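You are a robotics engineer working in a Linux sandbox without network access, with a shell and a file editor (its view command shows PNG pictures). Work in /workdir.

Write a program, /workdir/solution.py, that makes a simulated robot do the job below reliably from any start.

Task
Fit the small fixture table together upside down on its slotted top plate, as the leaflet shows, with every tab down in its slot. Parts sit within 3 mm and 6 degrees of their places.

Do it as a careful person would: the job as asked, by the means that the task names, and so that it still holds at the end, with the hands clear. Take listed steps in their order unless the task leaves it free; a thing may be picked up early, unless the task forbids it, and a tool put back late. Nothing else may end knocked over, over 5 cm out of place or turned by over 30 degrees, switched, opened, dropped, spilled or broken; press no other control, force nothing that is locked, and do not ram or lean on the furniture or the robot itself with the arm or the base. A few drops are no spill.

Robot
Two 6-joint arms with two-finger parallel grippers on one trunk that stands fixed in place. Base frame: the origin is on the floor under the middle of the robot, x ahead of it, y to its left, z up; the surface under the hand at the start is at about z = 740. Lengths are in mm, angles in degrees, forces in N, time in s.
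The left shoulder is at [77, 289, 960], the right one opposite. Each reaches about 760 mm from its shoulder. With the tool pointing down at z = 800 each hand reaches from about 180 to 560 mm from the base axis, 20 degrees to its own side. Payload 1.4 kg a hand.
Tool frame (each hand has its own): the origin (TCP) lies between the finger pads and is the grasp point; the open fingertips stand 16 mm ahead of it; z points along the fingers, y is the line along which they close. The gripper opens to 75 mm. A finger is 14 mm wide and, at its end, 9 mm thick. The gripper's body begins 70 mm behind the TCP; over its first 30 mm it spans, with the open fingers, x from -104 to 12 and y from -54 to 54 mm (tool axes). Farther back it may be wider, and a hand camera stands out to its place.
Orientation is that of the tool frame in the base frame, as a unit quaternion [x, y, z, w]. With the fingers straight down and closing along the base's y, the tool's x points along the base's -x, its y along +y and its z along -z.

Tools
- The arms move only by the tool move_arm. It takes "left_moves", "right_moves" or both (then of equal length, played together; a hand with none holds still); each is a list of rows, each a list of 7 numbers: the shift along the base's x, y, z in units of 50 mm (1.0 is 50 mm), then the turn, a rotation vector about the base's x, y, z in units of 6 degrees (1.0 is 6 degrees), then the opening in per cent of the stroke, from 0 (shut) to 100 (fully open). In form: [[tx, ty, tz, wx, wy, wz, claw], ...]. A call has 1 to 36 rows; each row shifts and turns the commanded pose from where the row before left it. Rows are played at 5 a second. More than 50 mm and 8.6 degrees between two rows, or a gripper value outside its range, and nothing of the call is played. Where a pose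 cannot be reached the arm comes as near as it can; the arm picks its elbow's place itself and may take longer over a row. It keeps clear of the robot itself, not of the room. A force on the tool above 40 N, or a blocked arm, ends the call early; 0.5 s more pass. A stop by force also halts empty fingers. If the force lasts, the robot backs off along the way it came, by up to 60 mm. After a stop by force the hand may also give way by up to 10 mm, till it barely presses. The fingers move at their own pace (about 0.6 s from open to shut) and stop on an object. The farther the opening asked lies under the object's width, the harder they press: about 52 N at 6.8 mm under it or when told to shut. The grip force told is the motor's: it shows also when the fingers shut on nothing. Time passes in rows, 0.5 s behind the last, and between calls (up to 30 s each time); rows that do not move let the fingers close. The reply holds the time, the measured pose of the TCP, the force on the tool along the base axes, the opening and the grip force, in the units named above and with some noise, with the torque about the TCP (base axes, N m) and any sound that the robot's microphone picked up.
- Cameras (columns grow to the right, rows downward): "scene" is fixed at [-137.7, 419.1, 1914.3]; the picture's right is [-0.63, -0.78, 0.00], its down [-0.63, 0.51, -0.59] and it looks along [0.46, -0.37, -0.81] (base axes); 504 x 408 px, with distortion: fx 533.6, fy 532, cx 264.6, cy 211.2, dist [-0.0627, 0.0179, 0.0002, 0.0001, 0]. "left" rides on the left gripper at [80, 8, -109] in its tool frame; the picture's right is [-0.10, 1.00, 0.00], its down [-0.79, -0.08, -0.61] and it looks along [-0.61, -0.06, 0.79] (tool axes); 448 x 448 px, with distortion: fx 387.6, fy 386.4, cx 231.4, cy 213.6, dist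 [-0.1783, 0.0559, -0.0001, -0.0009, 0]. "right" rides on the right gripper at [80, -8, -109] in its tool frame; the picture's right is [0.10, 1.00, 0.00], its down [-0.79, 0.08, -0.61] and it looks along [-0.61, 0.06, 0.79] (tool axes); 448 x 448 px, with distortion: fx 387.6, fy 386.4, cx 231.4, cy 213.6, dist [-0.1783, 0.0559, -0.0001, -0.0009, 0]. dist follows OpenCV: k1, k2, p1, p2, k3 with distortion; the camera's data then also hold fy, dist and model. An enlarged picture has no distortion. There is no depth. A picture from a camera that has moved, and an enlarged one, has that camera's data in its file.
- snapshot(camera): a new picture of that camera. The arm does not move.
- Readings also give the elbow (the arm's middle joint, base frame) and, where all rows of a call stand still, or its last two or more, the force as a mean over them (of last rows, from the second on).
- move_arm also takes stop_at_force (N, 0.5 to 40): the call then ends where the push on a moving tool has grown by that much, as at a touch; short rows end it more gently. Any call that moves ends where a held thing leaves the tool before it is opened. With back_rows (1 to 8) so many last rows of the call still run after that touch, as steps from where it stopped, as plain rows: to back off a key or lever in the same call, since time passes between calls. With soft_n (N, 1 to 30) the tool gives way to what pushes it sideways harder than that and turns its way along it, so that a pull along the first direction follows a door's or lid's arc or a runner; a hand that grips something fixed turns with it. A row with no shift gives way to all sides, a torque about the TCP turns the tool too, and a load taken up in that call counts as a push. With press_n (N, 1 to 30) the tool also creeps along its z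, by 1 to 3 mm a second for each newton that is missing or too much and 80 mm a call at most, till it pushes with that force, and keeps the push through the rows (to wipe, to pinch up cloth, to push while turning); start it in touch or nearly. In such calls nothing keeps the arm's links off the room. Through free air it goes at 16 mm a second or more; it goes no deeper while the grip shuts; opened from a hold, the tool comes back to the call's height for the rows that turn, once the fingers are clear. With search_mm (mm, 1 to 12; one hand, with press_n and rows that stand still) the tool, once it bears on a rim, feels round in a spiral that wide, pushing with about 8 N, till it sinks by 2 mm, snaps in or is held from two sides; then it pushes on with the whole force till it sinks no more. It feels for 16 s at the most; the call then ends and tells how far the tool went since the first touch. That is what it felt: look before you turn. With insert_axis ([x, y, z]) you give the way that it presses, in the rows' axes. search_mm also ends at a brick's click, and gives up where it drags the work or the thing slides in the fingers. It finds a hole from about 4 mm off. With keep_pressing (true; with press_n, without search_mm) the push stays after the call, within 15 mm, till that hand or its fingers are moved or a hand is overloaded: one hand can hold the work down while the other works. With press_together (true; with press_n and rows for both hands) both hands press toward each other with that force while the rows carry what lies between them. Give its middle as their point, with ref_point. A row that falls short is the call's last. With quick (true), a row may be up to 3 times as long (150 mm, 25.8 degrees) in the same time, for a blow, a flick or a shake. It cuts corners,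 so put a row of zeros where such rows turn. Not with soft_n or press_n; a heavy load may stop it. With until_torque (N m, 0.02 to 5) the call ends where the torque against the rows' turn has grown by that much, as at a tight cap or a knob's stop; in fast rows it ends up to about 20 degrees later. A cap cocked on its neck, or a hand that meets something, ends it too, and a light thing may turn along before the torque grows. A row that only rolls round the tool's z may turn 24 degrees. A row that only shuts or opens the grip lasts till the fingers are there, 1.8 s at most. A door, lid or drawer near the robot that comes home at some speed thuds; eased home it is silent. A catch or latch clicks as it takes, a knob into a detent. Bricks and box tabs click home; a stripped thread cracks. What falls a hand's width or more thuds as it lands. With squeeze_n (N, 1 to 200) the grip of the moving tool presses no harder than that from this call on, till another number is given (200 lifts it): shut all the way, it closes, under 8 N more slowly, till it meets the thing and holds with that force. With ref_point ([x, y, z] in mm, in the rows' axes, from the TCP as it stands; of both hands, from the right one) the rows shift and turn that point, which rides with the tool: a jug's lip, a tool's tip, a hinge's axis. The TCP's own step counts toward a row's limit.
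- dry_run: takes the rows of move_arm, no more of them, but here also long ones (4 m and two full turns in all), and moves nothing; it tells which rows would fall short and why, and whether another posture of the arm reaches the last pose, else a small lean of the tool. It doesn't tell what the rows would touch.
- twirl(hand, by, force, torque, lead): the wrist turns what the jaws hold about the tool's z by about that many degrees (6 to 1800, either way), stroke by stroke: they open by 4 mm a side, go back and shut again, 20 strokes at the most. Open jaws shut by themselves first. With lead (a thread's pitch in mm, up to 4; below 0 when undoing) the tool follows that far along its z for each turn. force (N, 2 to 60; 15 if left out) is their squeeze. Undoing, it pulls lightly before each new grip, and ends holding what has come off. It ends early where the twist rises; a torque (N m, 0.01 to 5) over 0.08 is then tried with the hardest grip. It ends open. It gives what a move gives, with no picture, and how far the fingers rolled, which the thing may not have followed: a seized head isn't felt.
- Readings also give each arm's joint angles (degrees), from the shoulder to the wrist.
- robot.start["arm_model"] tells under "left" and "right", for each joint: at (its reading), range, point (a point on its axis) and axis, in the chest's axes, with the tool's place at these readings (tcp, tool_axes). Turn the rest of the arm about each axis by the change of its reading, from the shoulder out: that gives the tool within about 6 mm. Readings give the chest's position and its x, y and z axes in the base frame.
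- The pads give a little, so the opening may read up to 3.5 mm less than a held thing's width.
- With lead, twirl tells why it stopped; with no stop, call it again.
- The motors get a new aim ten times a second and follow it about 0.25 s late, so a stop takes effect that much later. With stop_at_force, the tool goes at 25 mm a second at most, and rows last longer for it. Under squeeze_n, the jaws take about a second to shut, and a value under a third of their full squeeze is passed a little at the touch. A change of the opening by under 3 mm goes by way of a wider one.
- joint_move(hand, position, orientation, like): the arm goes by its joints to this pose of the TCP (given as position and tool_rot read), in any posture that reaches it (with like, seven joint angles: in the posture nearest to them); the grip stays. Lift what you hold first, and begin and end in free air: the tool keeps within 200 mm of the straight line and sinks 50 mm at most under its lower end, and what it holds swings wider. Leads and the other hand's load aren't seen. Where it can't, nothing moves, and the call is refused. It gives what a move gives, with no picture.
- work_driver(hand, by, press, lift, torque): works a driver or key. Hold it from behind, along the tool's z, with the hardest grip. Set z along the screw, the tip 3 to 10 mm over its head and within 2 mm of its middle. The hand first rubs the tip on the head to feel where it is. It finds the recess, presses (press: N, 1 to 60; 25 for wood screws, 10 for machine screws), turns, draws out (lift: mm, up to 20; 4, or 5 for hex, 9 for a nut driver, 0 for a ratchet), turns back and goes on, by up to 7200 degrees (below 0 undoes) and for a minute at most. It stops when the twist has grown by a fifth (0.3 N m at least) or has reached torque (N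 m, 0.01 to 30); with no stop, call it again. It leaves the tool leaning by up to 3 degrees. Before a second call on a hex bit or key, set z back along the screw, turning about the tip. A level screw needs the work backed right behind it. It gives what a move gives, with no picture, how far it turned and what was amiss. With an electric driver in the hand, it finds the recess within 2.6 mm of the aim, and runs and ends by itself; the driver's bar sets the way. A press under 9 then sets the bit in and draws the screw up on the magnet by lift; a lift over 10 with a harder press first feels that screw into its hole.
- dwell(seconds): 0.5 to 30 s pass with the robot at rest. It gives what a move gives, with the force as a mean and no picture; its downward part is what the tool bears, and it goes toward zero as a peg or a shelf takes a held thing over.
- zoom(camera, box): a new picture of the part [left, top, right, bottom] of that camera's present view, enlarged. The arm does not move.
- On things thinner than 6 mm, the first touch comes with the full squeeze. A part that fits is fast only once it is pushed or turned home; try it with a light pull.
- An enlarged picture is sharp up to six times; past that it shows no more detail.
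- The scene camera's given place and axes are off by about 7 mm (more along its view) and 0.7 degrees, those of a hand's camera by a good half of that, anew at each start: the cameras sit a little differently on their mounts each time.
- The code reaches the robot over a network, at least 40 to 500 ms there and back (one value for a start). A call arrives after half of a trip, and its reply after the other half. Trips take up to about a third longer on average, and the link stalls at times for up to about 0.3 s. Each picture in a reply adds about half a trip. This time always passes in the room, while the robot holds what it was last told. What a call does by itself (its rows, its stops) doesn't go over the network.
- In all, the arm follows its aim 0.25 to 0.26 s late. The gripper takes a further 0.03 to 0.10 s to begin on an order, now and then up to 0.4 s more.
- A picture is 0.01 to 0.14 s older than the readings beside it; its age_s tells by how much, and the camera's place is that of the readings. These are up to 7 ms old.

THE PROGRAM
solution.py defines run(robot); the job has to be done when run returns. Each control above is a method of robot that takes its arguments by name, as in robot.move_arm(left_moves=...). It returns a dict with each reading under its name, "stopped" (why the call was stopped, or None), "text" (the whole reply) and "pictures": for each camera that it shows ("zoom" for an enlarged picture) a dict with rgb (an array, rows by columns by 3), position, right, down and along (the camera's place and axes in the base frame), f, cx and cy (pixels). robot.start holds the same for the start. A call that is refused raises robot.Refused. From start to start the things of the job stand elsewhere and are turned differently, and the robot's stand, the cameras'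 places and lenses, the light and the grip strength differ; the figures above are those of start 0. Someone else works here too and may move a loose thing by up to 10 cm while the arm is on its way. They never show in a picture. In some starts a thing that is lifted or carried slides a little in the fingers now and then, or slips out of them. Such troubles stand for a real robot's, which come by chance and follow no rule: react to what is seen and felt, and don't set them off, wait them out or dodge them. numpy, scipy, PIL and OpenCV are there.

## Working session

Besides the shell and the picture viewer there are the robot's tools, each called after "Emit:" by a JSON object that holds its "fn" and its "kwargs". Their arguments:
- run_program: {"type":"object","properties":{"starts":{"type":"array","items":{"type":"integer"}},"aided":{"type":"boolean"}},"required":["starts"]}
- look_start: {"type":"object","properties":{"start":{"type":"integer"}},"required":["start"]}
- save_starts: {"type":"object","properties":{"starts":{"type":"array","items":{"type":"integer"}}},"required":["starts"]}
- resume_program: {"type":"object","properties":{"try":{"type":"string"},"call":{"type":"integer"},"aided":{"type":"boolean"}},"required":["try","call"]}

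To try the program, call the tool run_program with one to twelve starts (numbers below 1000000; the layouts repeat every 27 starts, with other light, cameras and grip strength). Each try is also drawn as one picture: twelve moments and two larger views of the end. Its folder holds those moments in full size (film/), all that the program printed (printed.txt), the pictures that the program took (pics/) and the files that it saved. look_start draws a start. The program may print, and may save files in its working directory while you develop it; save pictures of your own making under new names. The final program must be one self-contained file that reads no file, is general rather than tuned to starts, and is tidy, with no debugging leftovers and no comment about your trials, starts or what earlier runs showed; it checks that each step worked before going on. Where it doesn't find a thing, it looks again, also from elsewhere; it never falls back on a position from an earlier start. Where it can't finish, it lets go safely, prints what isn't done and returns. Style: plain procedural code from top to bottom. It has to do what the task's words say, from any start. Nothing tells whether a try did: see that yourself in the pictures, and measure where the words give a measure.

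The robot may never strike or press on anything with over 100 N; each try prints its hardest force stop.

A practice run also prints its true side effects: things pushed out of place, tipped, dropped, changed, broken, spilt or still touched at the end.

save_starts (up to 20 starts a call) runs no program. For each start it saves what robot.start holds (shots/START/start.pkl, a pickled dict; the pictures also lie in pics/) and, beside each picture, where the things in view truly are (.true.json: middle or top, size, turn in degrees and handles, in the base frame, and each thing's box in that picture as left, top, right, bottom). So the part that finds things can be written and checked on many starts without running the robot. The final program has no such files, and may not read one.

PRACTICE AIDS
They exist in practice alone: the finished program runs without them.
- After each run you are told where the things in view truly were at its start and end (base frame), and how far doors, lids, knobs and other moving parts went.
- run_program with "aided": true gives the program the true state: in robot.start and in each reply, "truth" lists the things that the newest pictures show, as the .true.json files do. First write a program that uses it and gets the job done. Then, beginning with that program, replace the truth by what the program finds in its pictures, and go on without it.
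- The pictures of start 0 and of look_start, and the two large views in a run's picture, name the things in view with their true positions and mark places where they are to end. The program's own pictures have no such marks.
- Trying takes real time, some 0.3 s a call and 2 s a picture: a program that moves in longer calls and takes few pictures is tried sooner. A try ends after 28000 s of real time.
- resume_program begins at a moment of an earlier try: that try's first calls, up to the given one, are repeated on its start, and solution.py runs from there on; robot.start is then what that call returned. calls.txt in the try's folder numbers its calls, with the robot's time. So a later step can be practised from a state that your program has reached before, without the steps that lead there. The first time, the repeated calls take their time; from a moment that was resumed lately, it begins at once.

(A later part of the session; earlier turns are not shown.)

View /workdir/view/scenes0.png

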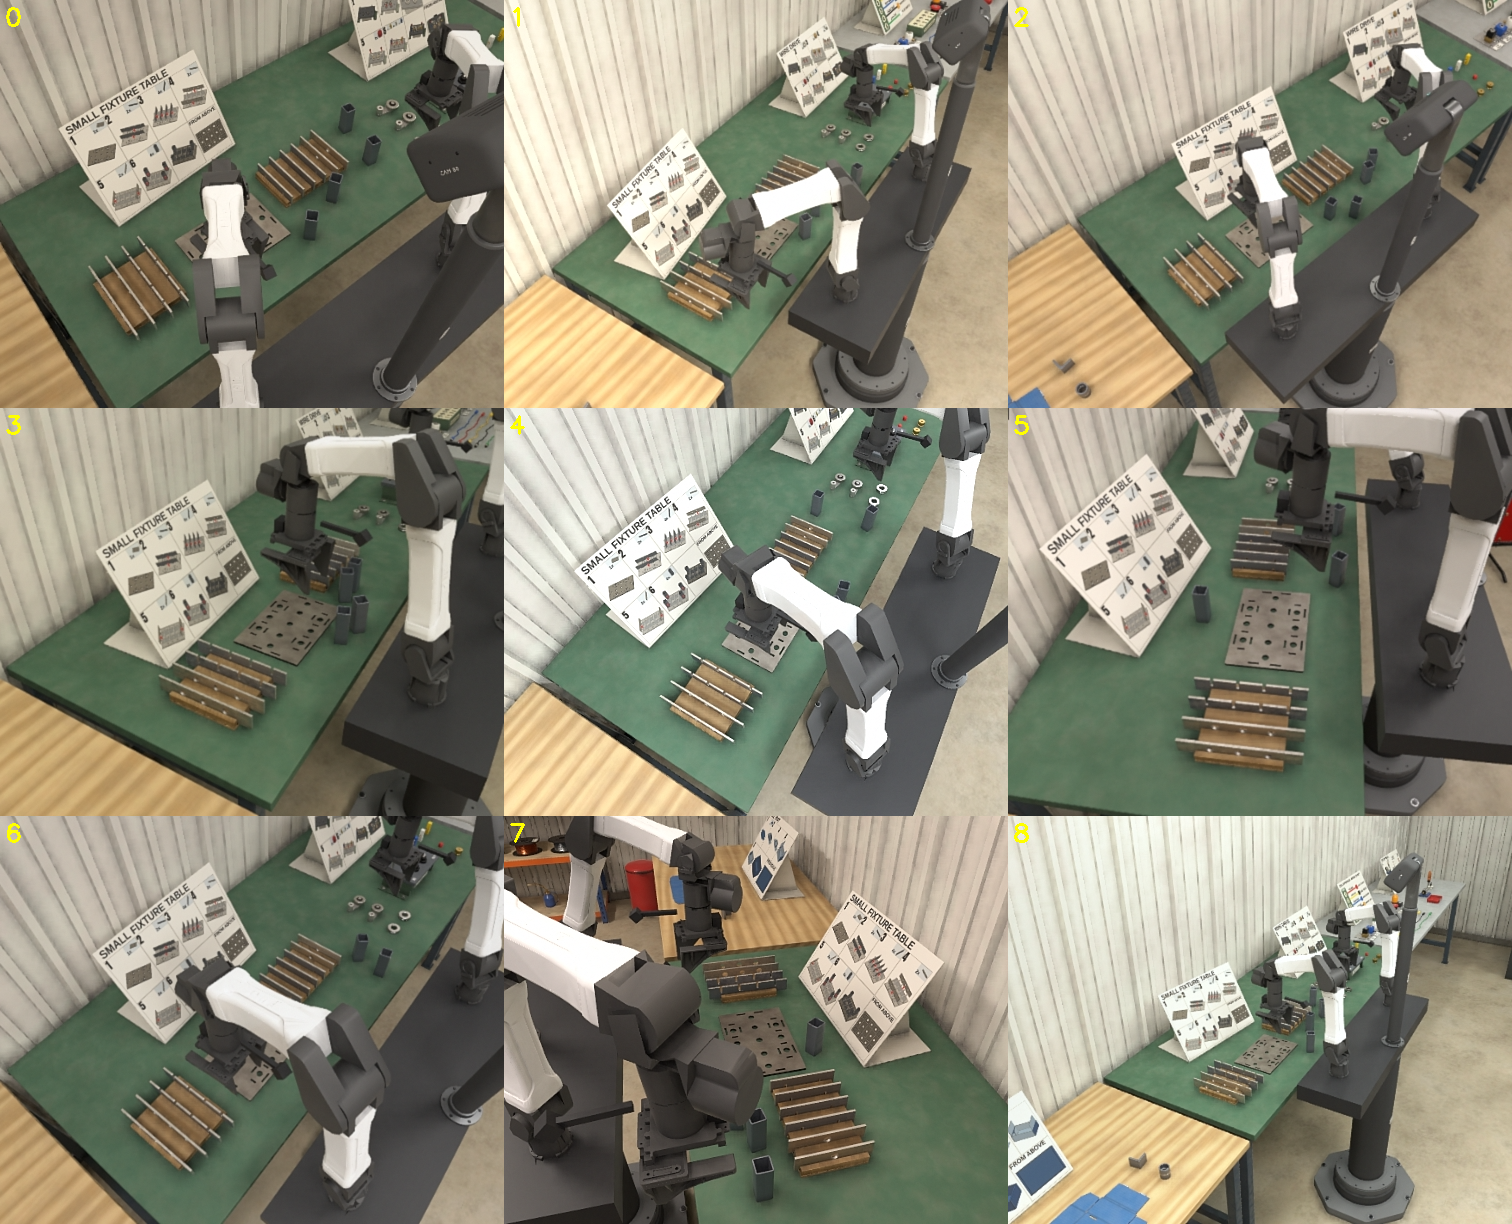

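View /workdir/view/scenes1.png

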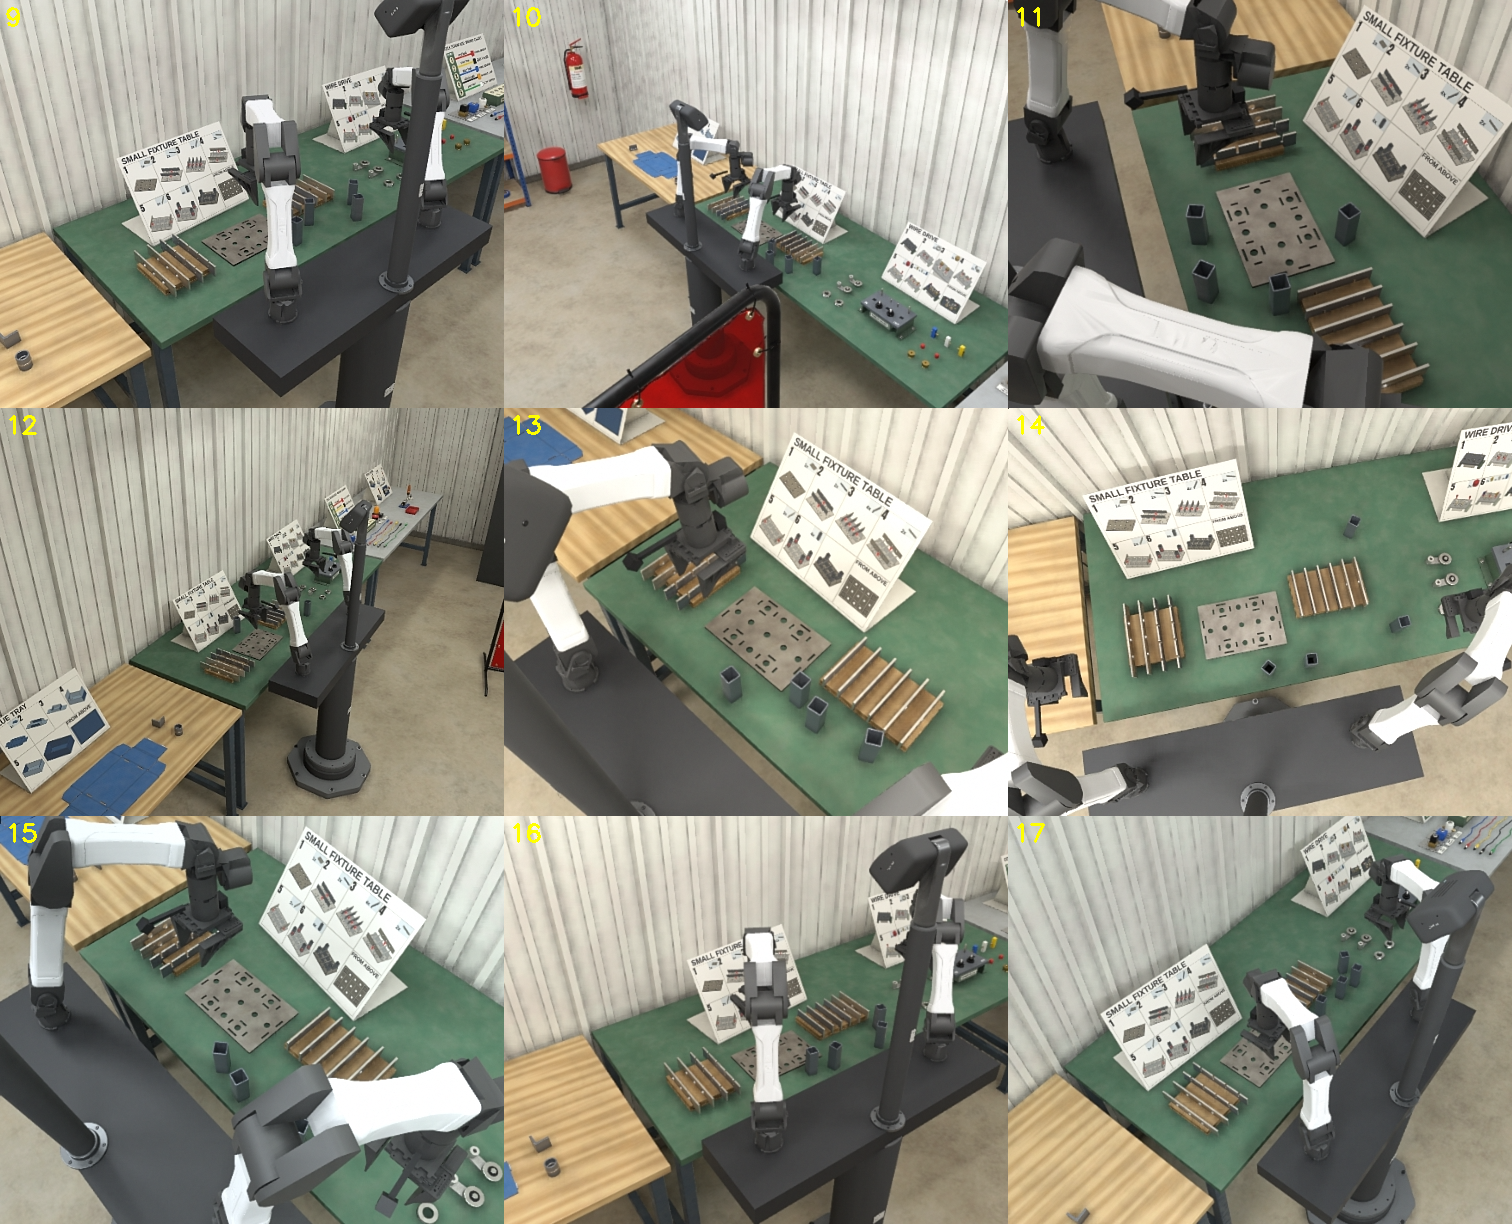

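View /workdir/view/scenes2.png

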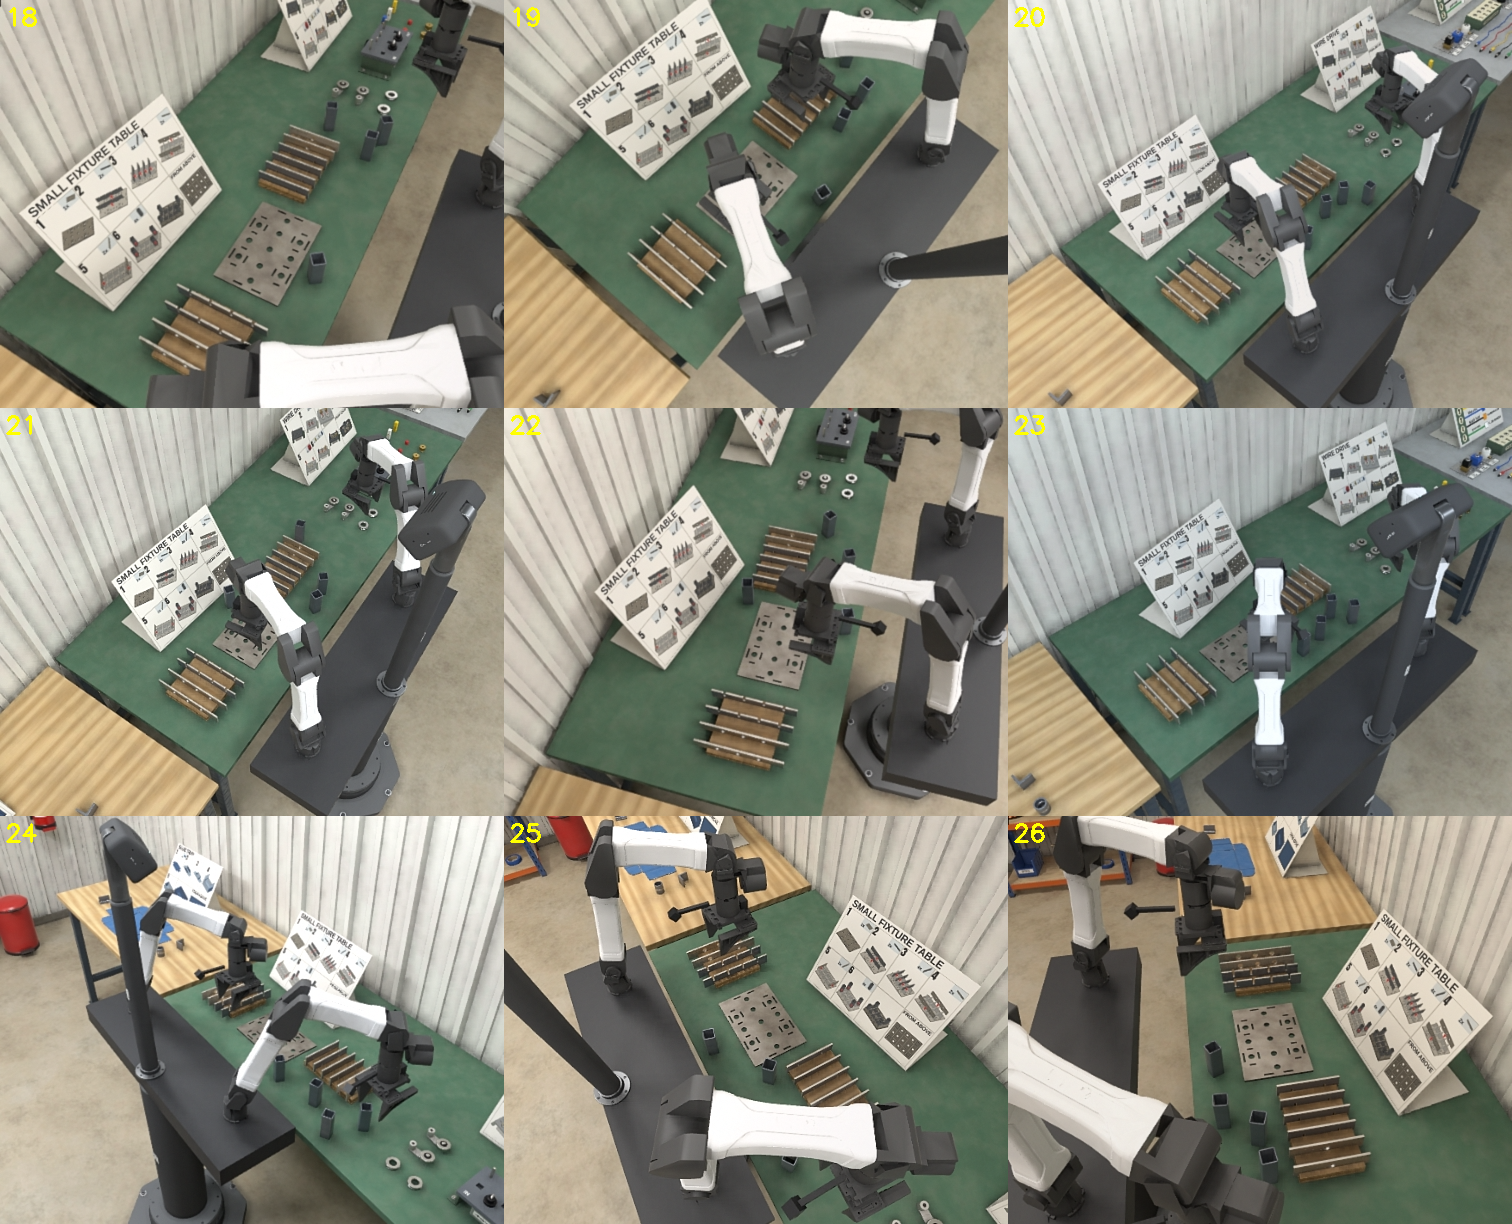

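```bash
cd /workdir; cat > solution.py <<'E'
import numpy as np, cv2
def run(robot):
    def z(name, cam, box):
        r = robot.zoom(camera=cam, box=box)
        p = r['pictures']['zoom']
        print(name, p['rgb'].shape, {k:v for k,v in p.items() if k!='rgb'})
        cv2.imwrite(name+'.png', p['rgb'][:,:,::-1])
    print(robot.start.keys())
    print(robot.start.get('truth'))
    z('leaf','scene',[65,30,255,190])
    z('leaf1','scene',[70,60,160,130])
    z('leaf2','scene',[155,50,245,120])
    z('leaf3','scene',[85,105,175,175])
    z('leaf4','scene',[165,90,255,160])
    z('plate','scene',[185,170,295,260])
    z('rackL','scene',[95,175,205,275])
    z('rackR','scene',[270,135,370,220])
E
```

```text
(no output)
```

Emit:
{"fn": "run_program", "kwargs": {"starts": [14], "aided": true}}

```text
start 14: the program ran to its end; ended at 5 s after 8 calls; force stops 0; side effects: none; picture: runs/004_start14/film.png
truly, at the start (base frame, mm): long rib middle [454.0, 207.0, 767.0], turned 0.0 degrees; long rib middle [454.0, 161.0, 767.0], turned 0.0 degrees; cross rib middle [494.0, -225.0, 767.0], turned 0.0 degrees; cross rib middle [494.0, -265.0, 767.0], turned 0.0 degrees; cross rib middle [494.0, -305.0, 767.0], turned 0.0 degrees; cross rib middle [494.0, -345.0, 767.0], turned 0.0 degrees; long apron middle [454.0, 299.0, 767.0], turned 0.0 degrees; long apron middle [454.0, 253.0, 767.0], turned 0.0 degrees; short apron middle [494.0, -385.0, 767.0], turned 0.0 degrees; short apron middle [494.0, -425.0, 767.0], turned 0.0 degrees; square leg middle [285.0, -95.0, 785.0], turned -140.0 degrees; square leg middle [284.0, -219.0, 785.0], turned 175.0 degrees; square leg middle [335.0, -505.0, 785.0], turned -178.0 degrees; square leg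 middle [672.0, -443.0, 785.0], turned 50.0 degrees; drive roll middle [359.0, -675.0, 746.0], turned -90.0 degrees; drive roll middle [359.0, -755.0, 746.0], turned -90.0 degrees
truly, at the end (base frame, mm): long rib middle [454.0, 207.0, 767.0], turned 0.0 degrees; long rib middle [454.0, 161.0, 767.0], turned 0.0 degrees; cross rib middle [494.0, -225.0, 767.0], turned 0.0 degrees; cross rib middle [494.0, -265.0, 767.0], turned 0.0 degrees; cross rib middle [494.0, -305.0, 767.0], turned 0.0 degrees; cross rib middle [494.0, -345.0, 767.0], turned 0.0 degrees; long apron middle [454.0, 299.0, 767.0], turned 0.0 degrees; long apron middle [454.0, 253.0, 767.0], turned 0.0 degrees; short apron middle [494.0, -385.0, 767.0], turned 0.0 degrees; short apron middle [494.0, -425.0, 767.0], turned 0.0 degrees; square leg middle [285.0, -95.0, 785.0], turned -140.0 degrees; square leg middle [284.0, -219.0, 785.0], turned 175.0 degrees; square leg middle [335.0, -505.0, 785.0], turned -178.0 degrees; square leg middle [672.0, -443.0, 785.0], turned 50.0 degrees; drive roll middle [359.0, -675.0, 746.0], turned -90.0 degrees; drive roll middle [359.0, -755.0, 746.0], turned -90.0 degrees
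lt': 0, 'foot_top_z': [740.0, 830.0]}, {'name': 'square leg', 'centre': [672.0, -443.0, 785.0], 'size': [32.0, 32.0, 90.0], 'yaw': 50.0, 'tilt': 0, 'foot_top_z': [740.0, 830.0]}, {'name': 'drive roll', 'centre': [359.0, -675.0, 746.0], 'size': [40.0, 40.0, 12.0], 'yaw': -90.0, 'tilt': 0, 'foot_top_z': [740.0, 752.0]}, {'name': 'drive roll', 'centre': [359.0, -755.0, 746.0], 'size': [40.0, 40.0, 12.0], 'yaw': -90.0, 'tilt': 0, 'foot_top_z': [740.0, 752.0]}]
leaf (408, 504, 3) {'position': array([ 189.8,  -91.5, 1870.8]), 'right': array([-0.2034, -0.9791,  0.    ]), 'down': array([-0.9564,  0.1987, -0.2143]), 'along': array([ 0.2098, -0.0436, -0.9768]), 'f': 932.2, 'cx': 516.7, 'cy': 460.7, 'age_s': 0.119}
leaf1 (408, 504, 3) {'position': array([ 189.8,  -91.5, 1870.8]), 'right': array([-0.2034, -0.9791,  0.    ]), 'down': array([-0.9564,  0.1987, -0.2143]), 'along': array([ 0.2098, -0.0436, -0.9768]), 'f': 2029.0, 'cx': 1068.7, 'cy': 840.7, 'age_s': 0.123}
leaf2 (408, 504, 3) {'position': array([ 189.8,  -91.5, 1870.8]), 'right': array([-0.2034, -0.9791,  0.    ]), 'down': array([-0.9564,  0.1987, -0.2143]), 'along': array([ 0.2098, -0.0436, -0.9768]), 'f': 2081.2, 'cx': 611.9, 'cy': 908.0, 'age_s': 0.118}
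leaf3 (408, 504, 3) {'position': array([ 189.8,  -91.5, 1870.8]), 'right': array([-0.2034, -0.9791,  0.    ]), 'down': array([-0.9564,  0.1987, -0.2143]), 'along': array([ 0.2098, -0.0436, -0.9768]), 'f': 2053.8, 'cx': 991.8, 'cy': 597.0, 'age_s': 0.132}
leaf4 (408, 504, 3) {'position': array([ 189.8,  -91.5, 1870.8]), 'right': array([-0.2034, -0.9791,  0.    ]), 'down': array([-0.9564,  0.1987, -0.2143]), 'along': array([ 0.2098, -0.0436, -0.9768]), 'f': 2097.2, 'cx': 557.1, 'cy': 686.8, 'age_s': 0.127}
plate (408, 504, 3) {'position': array([ 189.8,  -91.5, 1870.8]), 'right': array([-0.2034, -0.9791,  0.    ]), 'down': array([-0.9564,  0.1987, -0.2143]), 'along': array([ 0.2098, -0.0436, -0.9768]), 'f': 1707.1, 'cx': 363.5, 'cy': 186.9, 'age_s': 0.118}
rackL (408, 504, 3) {'position': array([ 189.8,  -91.5, 1870.8]), 'right': array([-0.2034, -0.9791,  0.    ]), 'down': array([-0.9564,  0.1987, -0.2143]), 'along': array([ 0.2098, -0.0436, -0.9768]), 'f': 1520.9, 'cx': 717.1, 'cy': 147.6, 'age_s': 0.123}
rackR (408, 504, 3) {'position': array([ 189.8,  -91.5, 1870.8]), 'right': array([-0.2034, -0.9791,  0.    ]), 'down': array([-0.9564,  0.1987, -0.2143]), 'along': array([ 0.2098, -0.0436, -0.9768]), 'f': 1800.9, 'cx': -13.3, 'cy': 366.3, 'age_s': 0.127}
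```

```bash
cd /workdir; ls -R runs/004_start14; cat runs/004_start14/calls.txt; cd runs/004_start14; python3 -c "
import cv2,numpy as np,glob
def f(n): return cv2.imread(glob.glob('**/'+n+'.png',recursive=True)[0])
im=np.vstack([np.hstack([f('leaf1'),f('leaf2')]),np.hstack([f('leaf3'),f('leaf4')])])
cv2.imwrite('/workdir/view/a.png',cv2.resize(im,None,fx=1.5,fy=1.5,interpolation=cv2.INTER_CUBIC))
im=np.vstack([np.hstack([f('leaf'),f('plate')]),np.hstack([f('rackL'),f('rackR')])])
cv2.imwrite('/workdir/view/b.png',cv2.resize(im,None,fx=1.5,fy=1.5,interpolation=cv2.INTER_CUBIC))
"
```

```text
runs/004_start14:
calls.txt
film
film.png
leaf.png
leaf1.png
leaf2.png
leaf3.png
leaf4.png
pics
plate.png
printed.txt
rackL.png
rackR.png
solution.py

runs/004_start14/film:
00_0s.png
01_0s.png
02_0s.png
03_0s.png
04_0s.png
05_0s.png
06_5s.png
07_5s.png
08_5s.png
09_5s.png
10_5s.png
11_5s.png

runs/004_start14/pics:
000_left.json
000_left.png
000_right.json
000_right.png
000_scene.json
000_scene.png
001_zoom.json
001_zoom.png
002_zoom.json
002_zoom.png
003_zoom.json
003_zoom.png
004_zoom.json
004_zoom.png
005_zoom.json
005_zoom.png
006_zoom.json
006_zoom.png
007_zoom.json
007_zoom.png
008_zoom.json
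008_zoom.png
1 0.3 s zoom
2 0.9 s zoom
3 1.6 s zoom
4 2.3 s zoom
5 2.9 s zoom
6 3.6 s zoom
7 4.3 s zoom
8 5.0 s zoom
```

View /workdir/view/a.png

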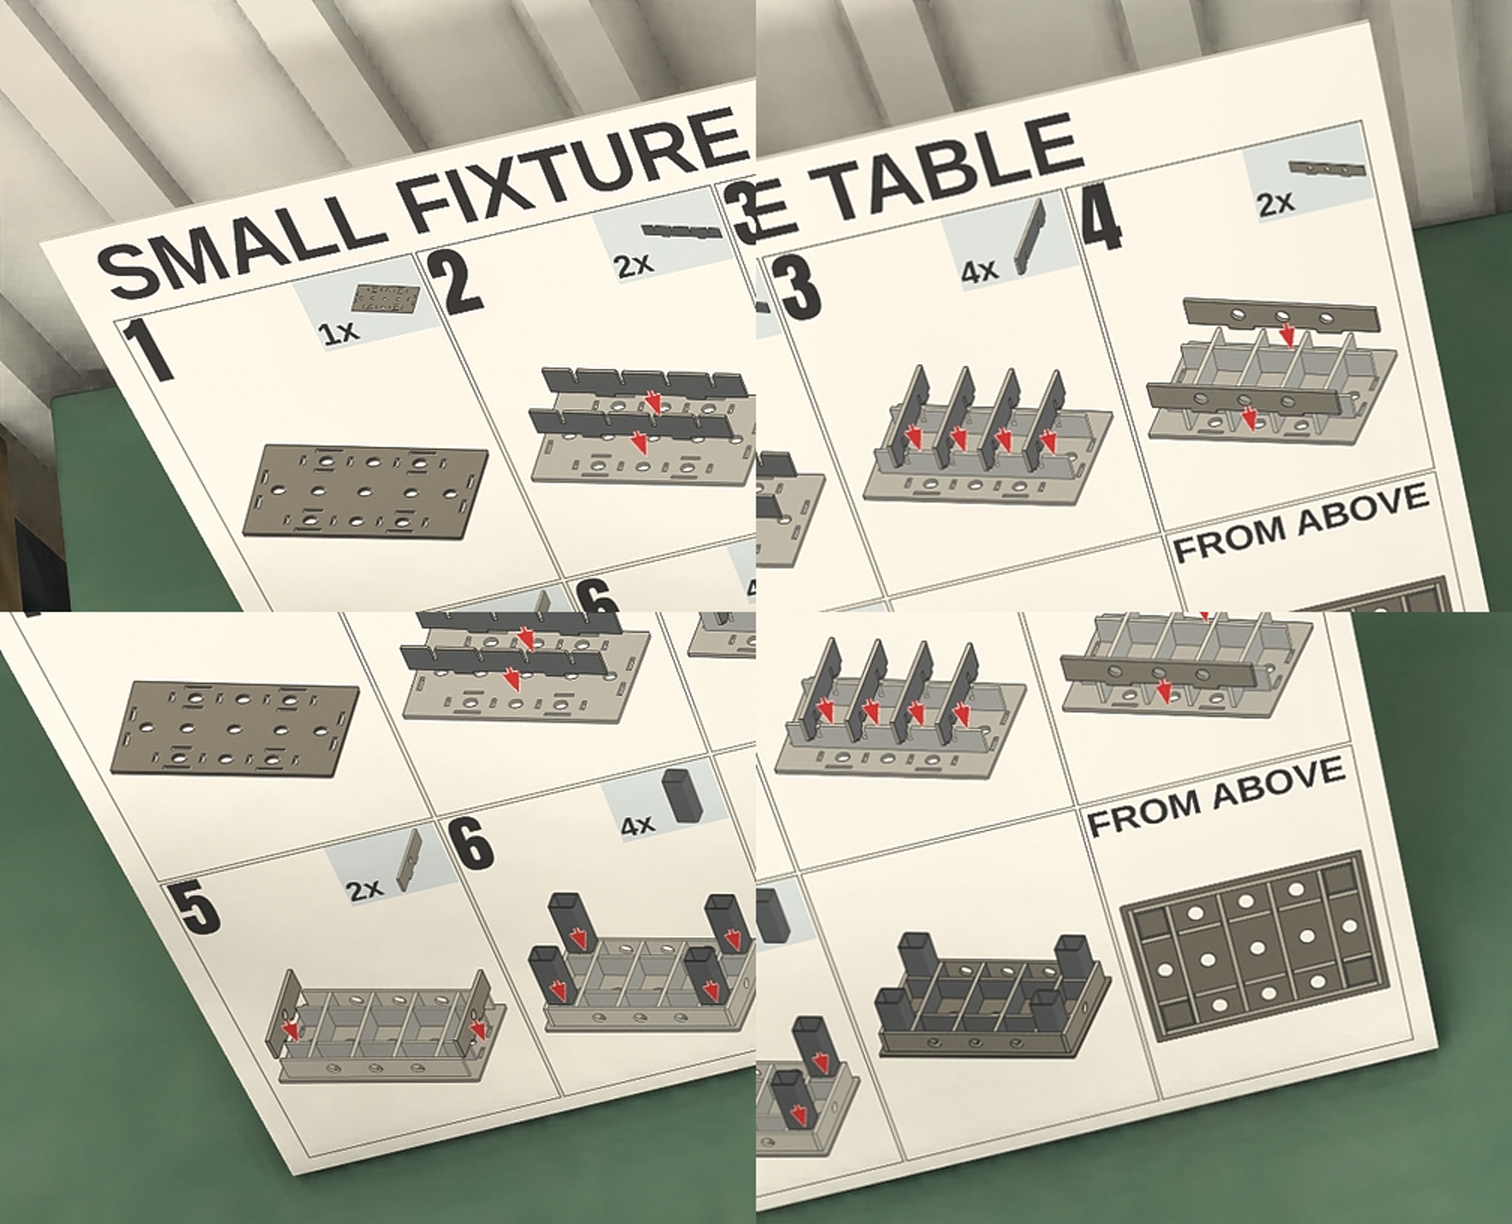

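View /workdir/view/b.png

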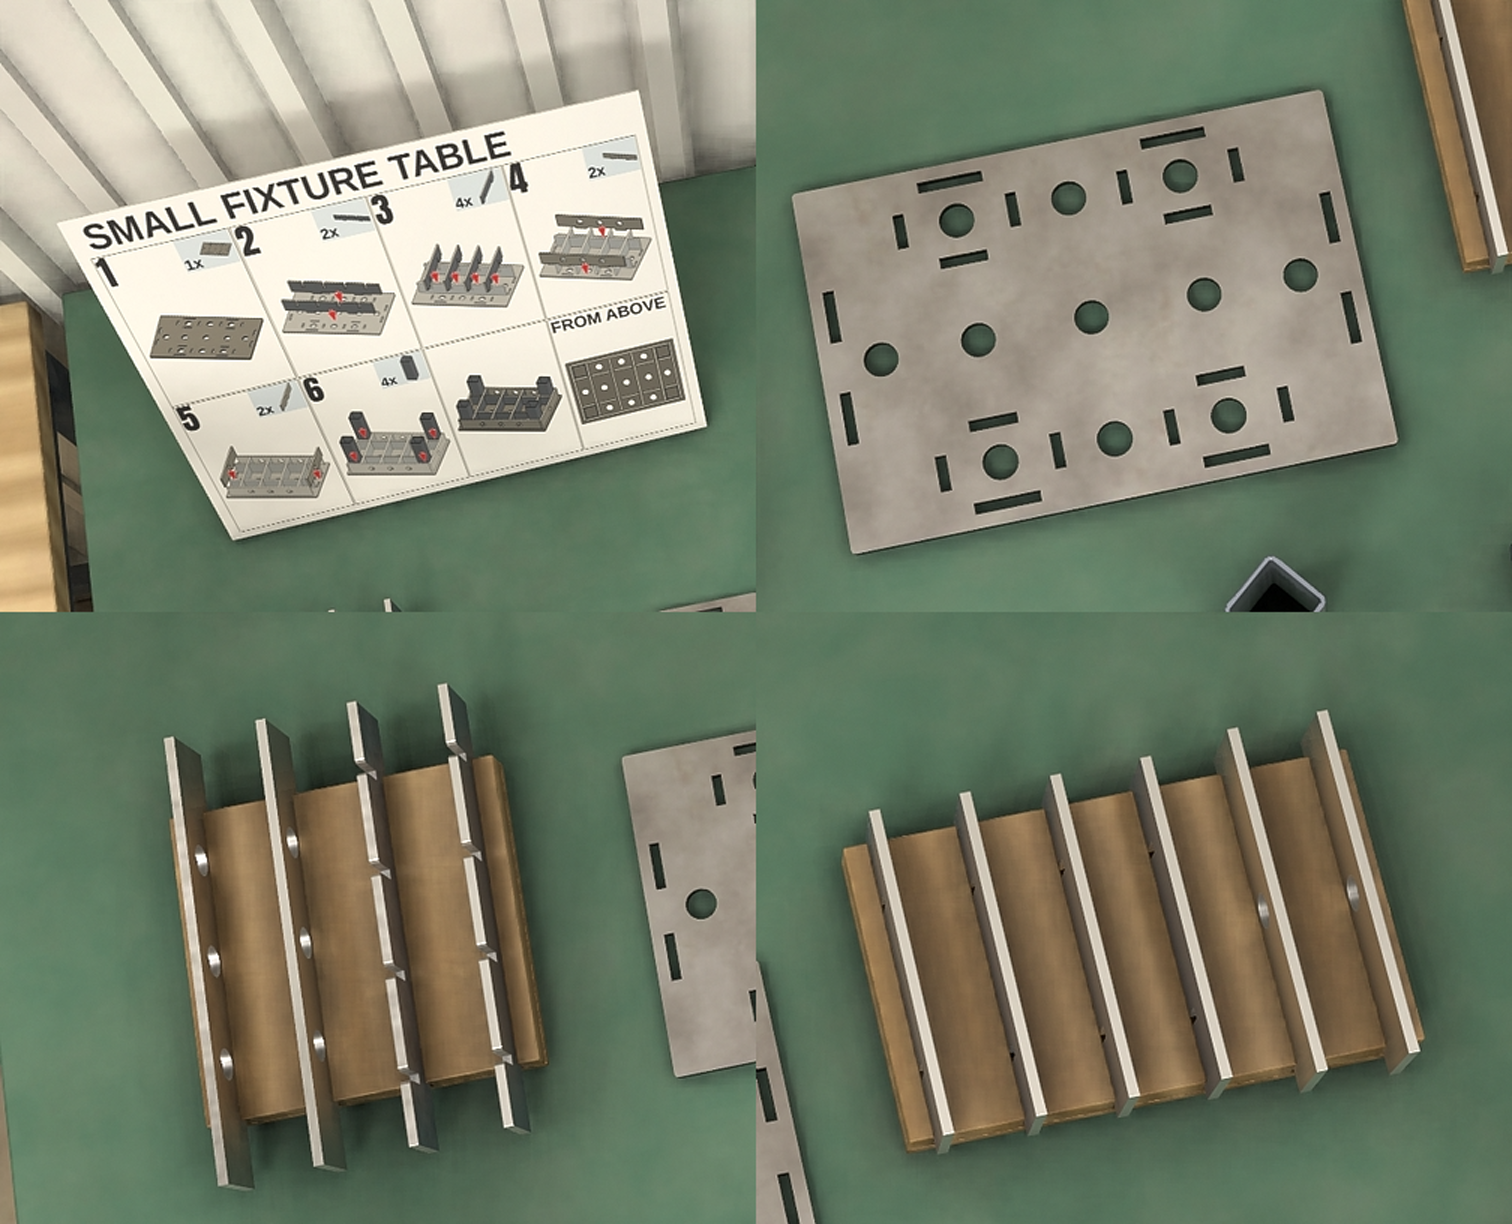

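View /workdir/runs/004_start14/film.png

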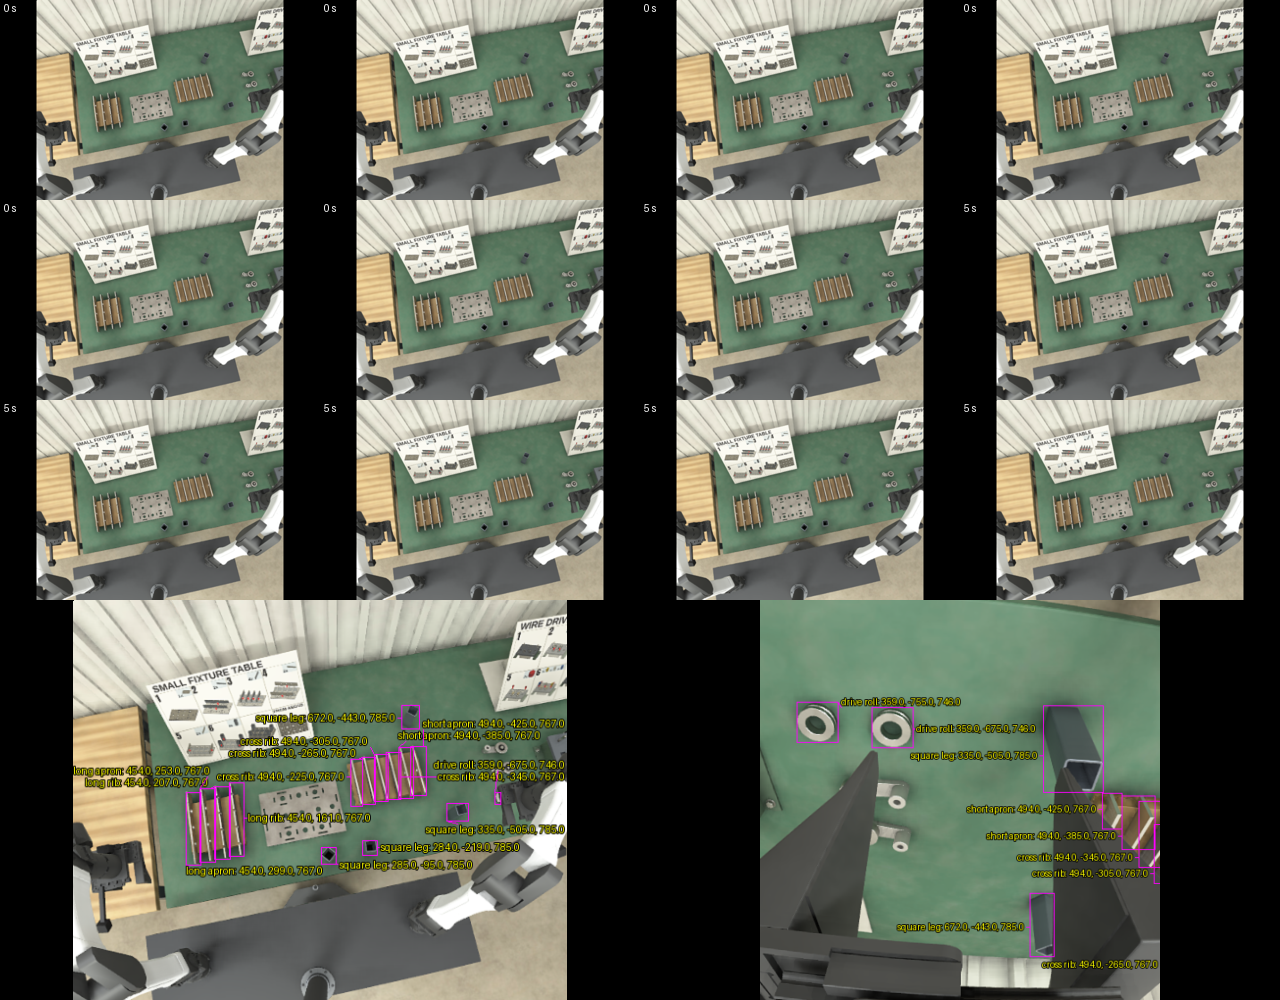

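```bash
cd /workdir; grep -l "plate" shots/*/pics/*scene.true.json | head -3; python3 -c "
import json
d=json.load(open('shots/3/pics/000_scene.true.json'))
print(d.keys())
for t in d['things']:
    if 'plate' in t['name']: print(t)
d=json.load(open('shots/10/pics/000_scene.true.json'))
for t in d['things'][-2:]: print(t)
import pickle,numpy as np
for i in range(0,27,3):
    s=pickle.load(open(f'shots/{i}/start.pkl','rb'))
    for c in ['left','right','scene']:
        p=s['pictures'][c]; print(i,c,p['rgb'].shape,p['f'],p['fy'],p['cx'],p['cy'],p['dist'],p['model'])
    from scipy.spatial.transform import Rotation as R
    for c in ['left','right']:
        p=s['pictures'][c]; Rt=R.from_quat(s[c+'_tool_rot']).as_matrix()
        print('   ',np.round(Rt.T@(p['position']-s[c+'_position']),1), np.round(Rt.T@p['right'],3), np.round(Rt.T@p['along'],3))
"; cat runs/004_start14/pics/001_zoom.json
```

```text
shots/10/pics/000_scene.true.json
shots/11/pics/000_scene.true.json
shots/12/pics/000_scene.true.json
dict_keys(['time_s', 'things'])
{'name': 'slotted top plate', 'centre': [439.0, 110.0, 743.0], 'size': [250.0, 170.0, 6.0], 'yaw': -90.0, 'tilt': 0, 'foot_top_z': [740.0, 746.0], 'box': [233, 182, 337, 259]}
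{'name': 'slotted top plate', 'centre': [389.0, 60.0, 743.0], 'size': [250.0, 170.0, 6.0], 'yaw': -90.0, 'tilt': 0, 'foot_top_z': [740.0, 746.0], 'box': [227, 219, 279, 246]}
{'name': 'leaflet', 'centre': [674.0, -51.0, 873.0], 'size': [420.0, 193.0, 265.0], 'yaw': -89.0, 'tilt': 0, 'foot_top_z': [740.0, 1005.0], 'box': [272, 165, 344, 244]}
0 left (448, 448, 3) 387.6 386.4 231.4 213.6 [-1.783e-01  5.590e-02 -1.000e-04 -9.000e-04  0.000e+00] radial
0 right (448, 448, 3) 387.6 386.4 231.4 213.6 [-1.783e-01  5.590e-02 -1.000e-04 -9.000e-04  0.000e+00] radial
0 scene (408, 504, 3) 533.6 532.0 264.6 211.2 [-0.0627  0.0179  0.0002  0.0001  0.    ] radial
    [  80.4    7.5 -109.5] [-0.097  0.995  0.002] [-0.61  -0.061  0.79 ]
    [  80.2   -8.  -109.8] [0.098 0.995 0.001] [-0.609  0.06   0.791]
3 left (448, 448, 3) 387.6 386.4 231.4 213.6 [-1.783e-01  5.590e-02 -1.000e-04 -9.000e-04  0.000e+00] radial
3 right (448, 448, 3) 387.6 386.4 231.4 213.6 [-1.783e-01  5.590e-02 -1.000e-04 -9.000e-04  0.000e+00] radial
3 scene (408, 504, 3) 533.6 532.0 264.6 211.2 [-0.0627  0.0179  0.0002  0.0001  0.    ] radial
    [  79.5    7.7 -109.6] [-0.098  0.995 -0.   ] [-0.609 -0.06   0.791]
    [  80.1   -8.4 -110.1] [0.098 0.995 0.001] [-0.61  0.06  0.79]
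6 left (448, 448, 3) 387.6 386.4 231.4 213.6 [-1.783e-01  5.590e-02 -1.000e-04 -9.000e-04  0.000e+00] radial
6 right (448, 448, 3) 387.6 386.4 231.4 213.6 [-1.783e-01  5.590e-02 -1.000e-04 -9.000e-04  0.000e+00] radial
6 scene (408, 504, 3) 387.8 386.5 264.6 211.2 [-0.0627  0.0179  0.0002  0.0001  0.    ] radial
    [  79.9    7.2 -109.5] [-0.098  0.995 -0.   ] [-0.61 -0.06  0.79]
    [  80.4   -8.2 -110. ] [ 0.097  0.995 -0.   ] [-0.608  0.06   0.792]
9 left (448, 448, 3) 387.6 386.4 231.4 213.6 [-1.783e-01  5.590e-02 -1.000e-04 -9.000e-04  0.000e+00] radial
9 right (448, 448, 3) 387.6 386.4 231.4 213.6 [-1.783e-01  5.590e-02 -1.000e-04 -9.000e-04  0.000e+00] radial
9 scene (408, 504, 3) 533.6 532.0 264.6 211.2 [-0.0627  0.0179  0.0002  0.0001  0.    ] radial
    [  79.6    7.5 -109.4] [-0.098  0.995  0.002] [-0.608 -0.062  0.792]
    [  80.6   -8.3 -109.7] [0.098 0.995 0.002] [-0.609  0.059  0.791]
12 left (448, 448, 3) 387.6 386.4 231.4 213.6 [-1.783e-01  5.590e-02 -1.000e-04 -9.000e-04  0.000e+00] radial
12 right (448, 448, 3) 387.6 386.4 231.4 213.6 [-1.783e-01  5.590e-02 -1.000e-04 -9.000e-04  0.000e+00] radial
12 scene (408, 504, 3) 533.6 532.0 264.6 211.2 [-0.0627  0.0179  0.0002  0.0001  0.    ] radial
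    [  80.5    7.3 -109.4] [-0.097  0.995 -0.001] [-0.61  -0.059  0.79 ]
    [  80.6   -7.5 -110. ] [ 0.097  0.995 -0.001] [-0.61  0.06  0.79]
15 left (448, 448, 3) 387.6 386.4 231.4 213.6 [-1.783e-01  5.590e-02 -1.000e-04 -9.000e-04  0.000e+00] radial
15 right (448, 448, 3) 387.6 386.4 231.4 213.6 [-1.783e-01  5.590e-02 -1.000e-04 -9.000e-04  0.000e+00] radial
15 scene (408, 504, 3) 442.6 441.2 264.6 211.2 [-0.0627  0.0179  0.0002  0.0001  0.    ] radial
    [  79.5    8.1 -109.8] [-0.097  0.995 -0.001] [-0.609 -0.059  0.791]
    [  80.    -8.6 -109.7] [ 0.098  0.995 -0.001] [-0.611  0.061  0.79 ]
18 left (448, 448, 3) 387.6 386.4 231.4 213.6 [-1.783e-01  5.590e-02 -1.000e-04 -9.000e-04  0.000e+00] radial
18 right (448, 448, 3) 387.6 386.4 231.4 213.6 [-1.783e-01  5.590e-02 -1.000e-04 -9.000e-04  0.000e+00] radial
18 scene (408, 504, 3) 444.7 443.3 264.6 211.2 [-0.0627  0.0179  0.0002  0.0001  0.    ] radial
    [  80.2    7.6 -109.5] [-0.098  0.995  0.001] [-0.61 -0.06  0.79]
    [  80.4   -7.6 -109.9] [0.099 0.995 0.001] [-0.61  0.06  0.79]
21 left (448, 448, 3) 387.6 386.4 231.4 213.6 [-1.783e-01  5.590e-02 -1.000e-04 -9.000e-04  0.000e+00] radial
21 right (448, 448, 3) 387.6 386.4 231.4 213.6 [-1.783e-01  5.590e-02 -1.000e-04 -9.000e-04  0.000e+00] radial
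21 scene (408, 504, 3) 533.6 532.0 264.6 211.2 [-0.0627  0.0179  0.0002  0.0001  0.    ] radial
    [  79.9    7.2 -109.6] [-0.098  0.995  0.002] [-0.609 -0.062  0.79 ]
    [  80.5   -8.  -109.8] [0.097 0.995 0.001] [-0.609  0.058  0.791]
24 left (448, 448, 3) 387.6 386.4 231.4 213.6 [-1.783e-01  5.590e-02 -1.000e-04 -9.000e-04  0.000e+00] radial
24 right (448, 448, 3) 387.6 386.4 231.4 213.6 [-1.783e-01  5.590e-02 -1.000e-04 -9.000e-04  0.000e+00] radial
24 scene (408, 504, 3) 533.6 532.0 264.6 211.2 [-0.0627  0.0179  0.0002  0.0001  0.    ] radial
    [  80.1    8.5 -109.5] [-0.098  0.995 -0.001] [-0.609 -0.06   0.791]
    [  79.9   -8.2 -109.6] [ 0.097  0.995 -0.001] [-0.61  0.06  0.79]
{"position": [189.8, -91.5, 1870.8], "right": [-0.2034, -0.9791, 0.0], "down": [-0.9564, 0.1987, -0.2143], "along": [0.2098, -0.0436, -0.9768], "f": 932.2, "cx": 516.7, "cy": 460.7, "age_s": 0.119}
```

View /workdir/runs/003_start1/pics/000_scene.png

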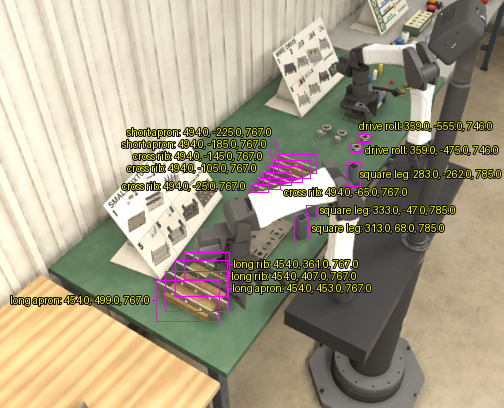

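```bash
cd /workdir; cat > solution.py <<'E'
import numpy as np, cv2, pickle, time
from scipy.spatial.transform import Rotation as Rot
def run(robot):
    log=[]
    def show(tag,r,h='left'):
        R=Rot.from_quat(r[h+'_tool_rot'])*Rot.from_quat([0,1,0,0]).inv()
        print(tag, r['t'], r[h+'_position'], np.round(R.as_rotvec(degrees=True),2), r[h+'_force'], r[h+'_joint angles'], r['stopped'], list(r.get('pictures',{}).keys()))
    def mv(tag,rows,**k):
        t=time.time()
        r=robot.move_arm(left_moves=rows,**k); show(tag+' %.1f'%(time.time()-t),r); return r
    show('start',robot.start)
    r=mv('zero',[[0,0,0,0,0,0,100]]*2); print(r['text']); print(r.keys())
    r=mv('go',[[0.4,-1*.98*0.9,-0.2,0,0,0,100]]*8+[[0,0,0,0,0,0,100]]*2)
    r=mv('zero',[[0,0,0,0,0,0,100]]*2)
    r=mv('zero',[[0,0,0,0,0,0,100]]*2)
    for i in range(6): r=mv('x+1',[[0.02,0,0,0,0,0,100]])
    for i in range(8): r=mv('x-1',[[-0.02,0,0,0,0,0,100]])
    for i in range(6): r=mv('y+1',[[0,0.02,0,0,0,0,100]])
    for i in range(8): r=mv('y-1',[[0,-0.02,0,0,0,0,100]])
    for i in range(6): r=mv('z+2',[[0,0,0.04,0,0,0,100]])
    for i in range(8): r=mv('z-2',[[0,0,-0.04,0,0,0,100]])
    for i in range(5): r=mv('rz+.6',[[0,0,0,0,0,0.1,100]])
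    for i in range(7): r=mv('rz-.6',[[0,0,0,0,0,-0.1,100]])
    r=robot.dwell(seconds=1); show('dwell',r); print(r['text'])
    r=robot.dry_run(left_moves=[[4,0,0,0,0,0,100]]); print(r)
    r=robot.snapshot(camera='left'); print(r['text'])
    r=robot.zoom(camera='left',box=[150,150,250,250]); print(r['text'], {k:v for k,v in r['pictures']['zoom'].items() if k!='rgb'}, r['pictures']['zoom']['rgb'].shape)
    r=robot.zoom(camera='left',box=[100,150,300,200]); print(r['text'], {k:v for k,v in r['pictures']['zoom'].items() if k!='rgb'}, r['pictures']['zoom']['rgb'].shape)
E
```

```text
(no output)
```

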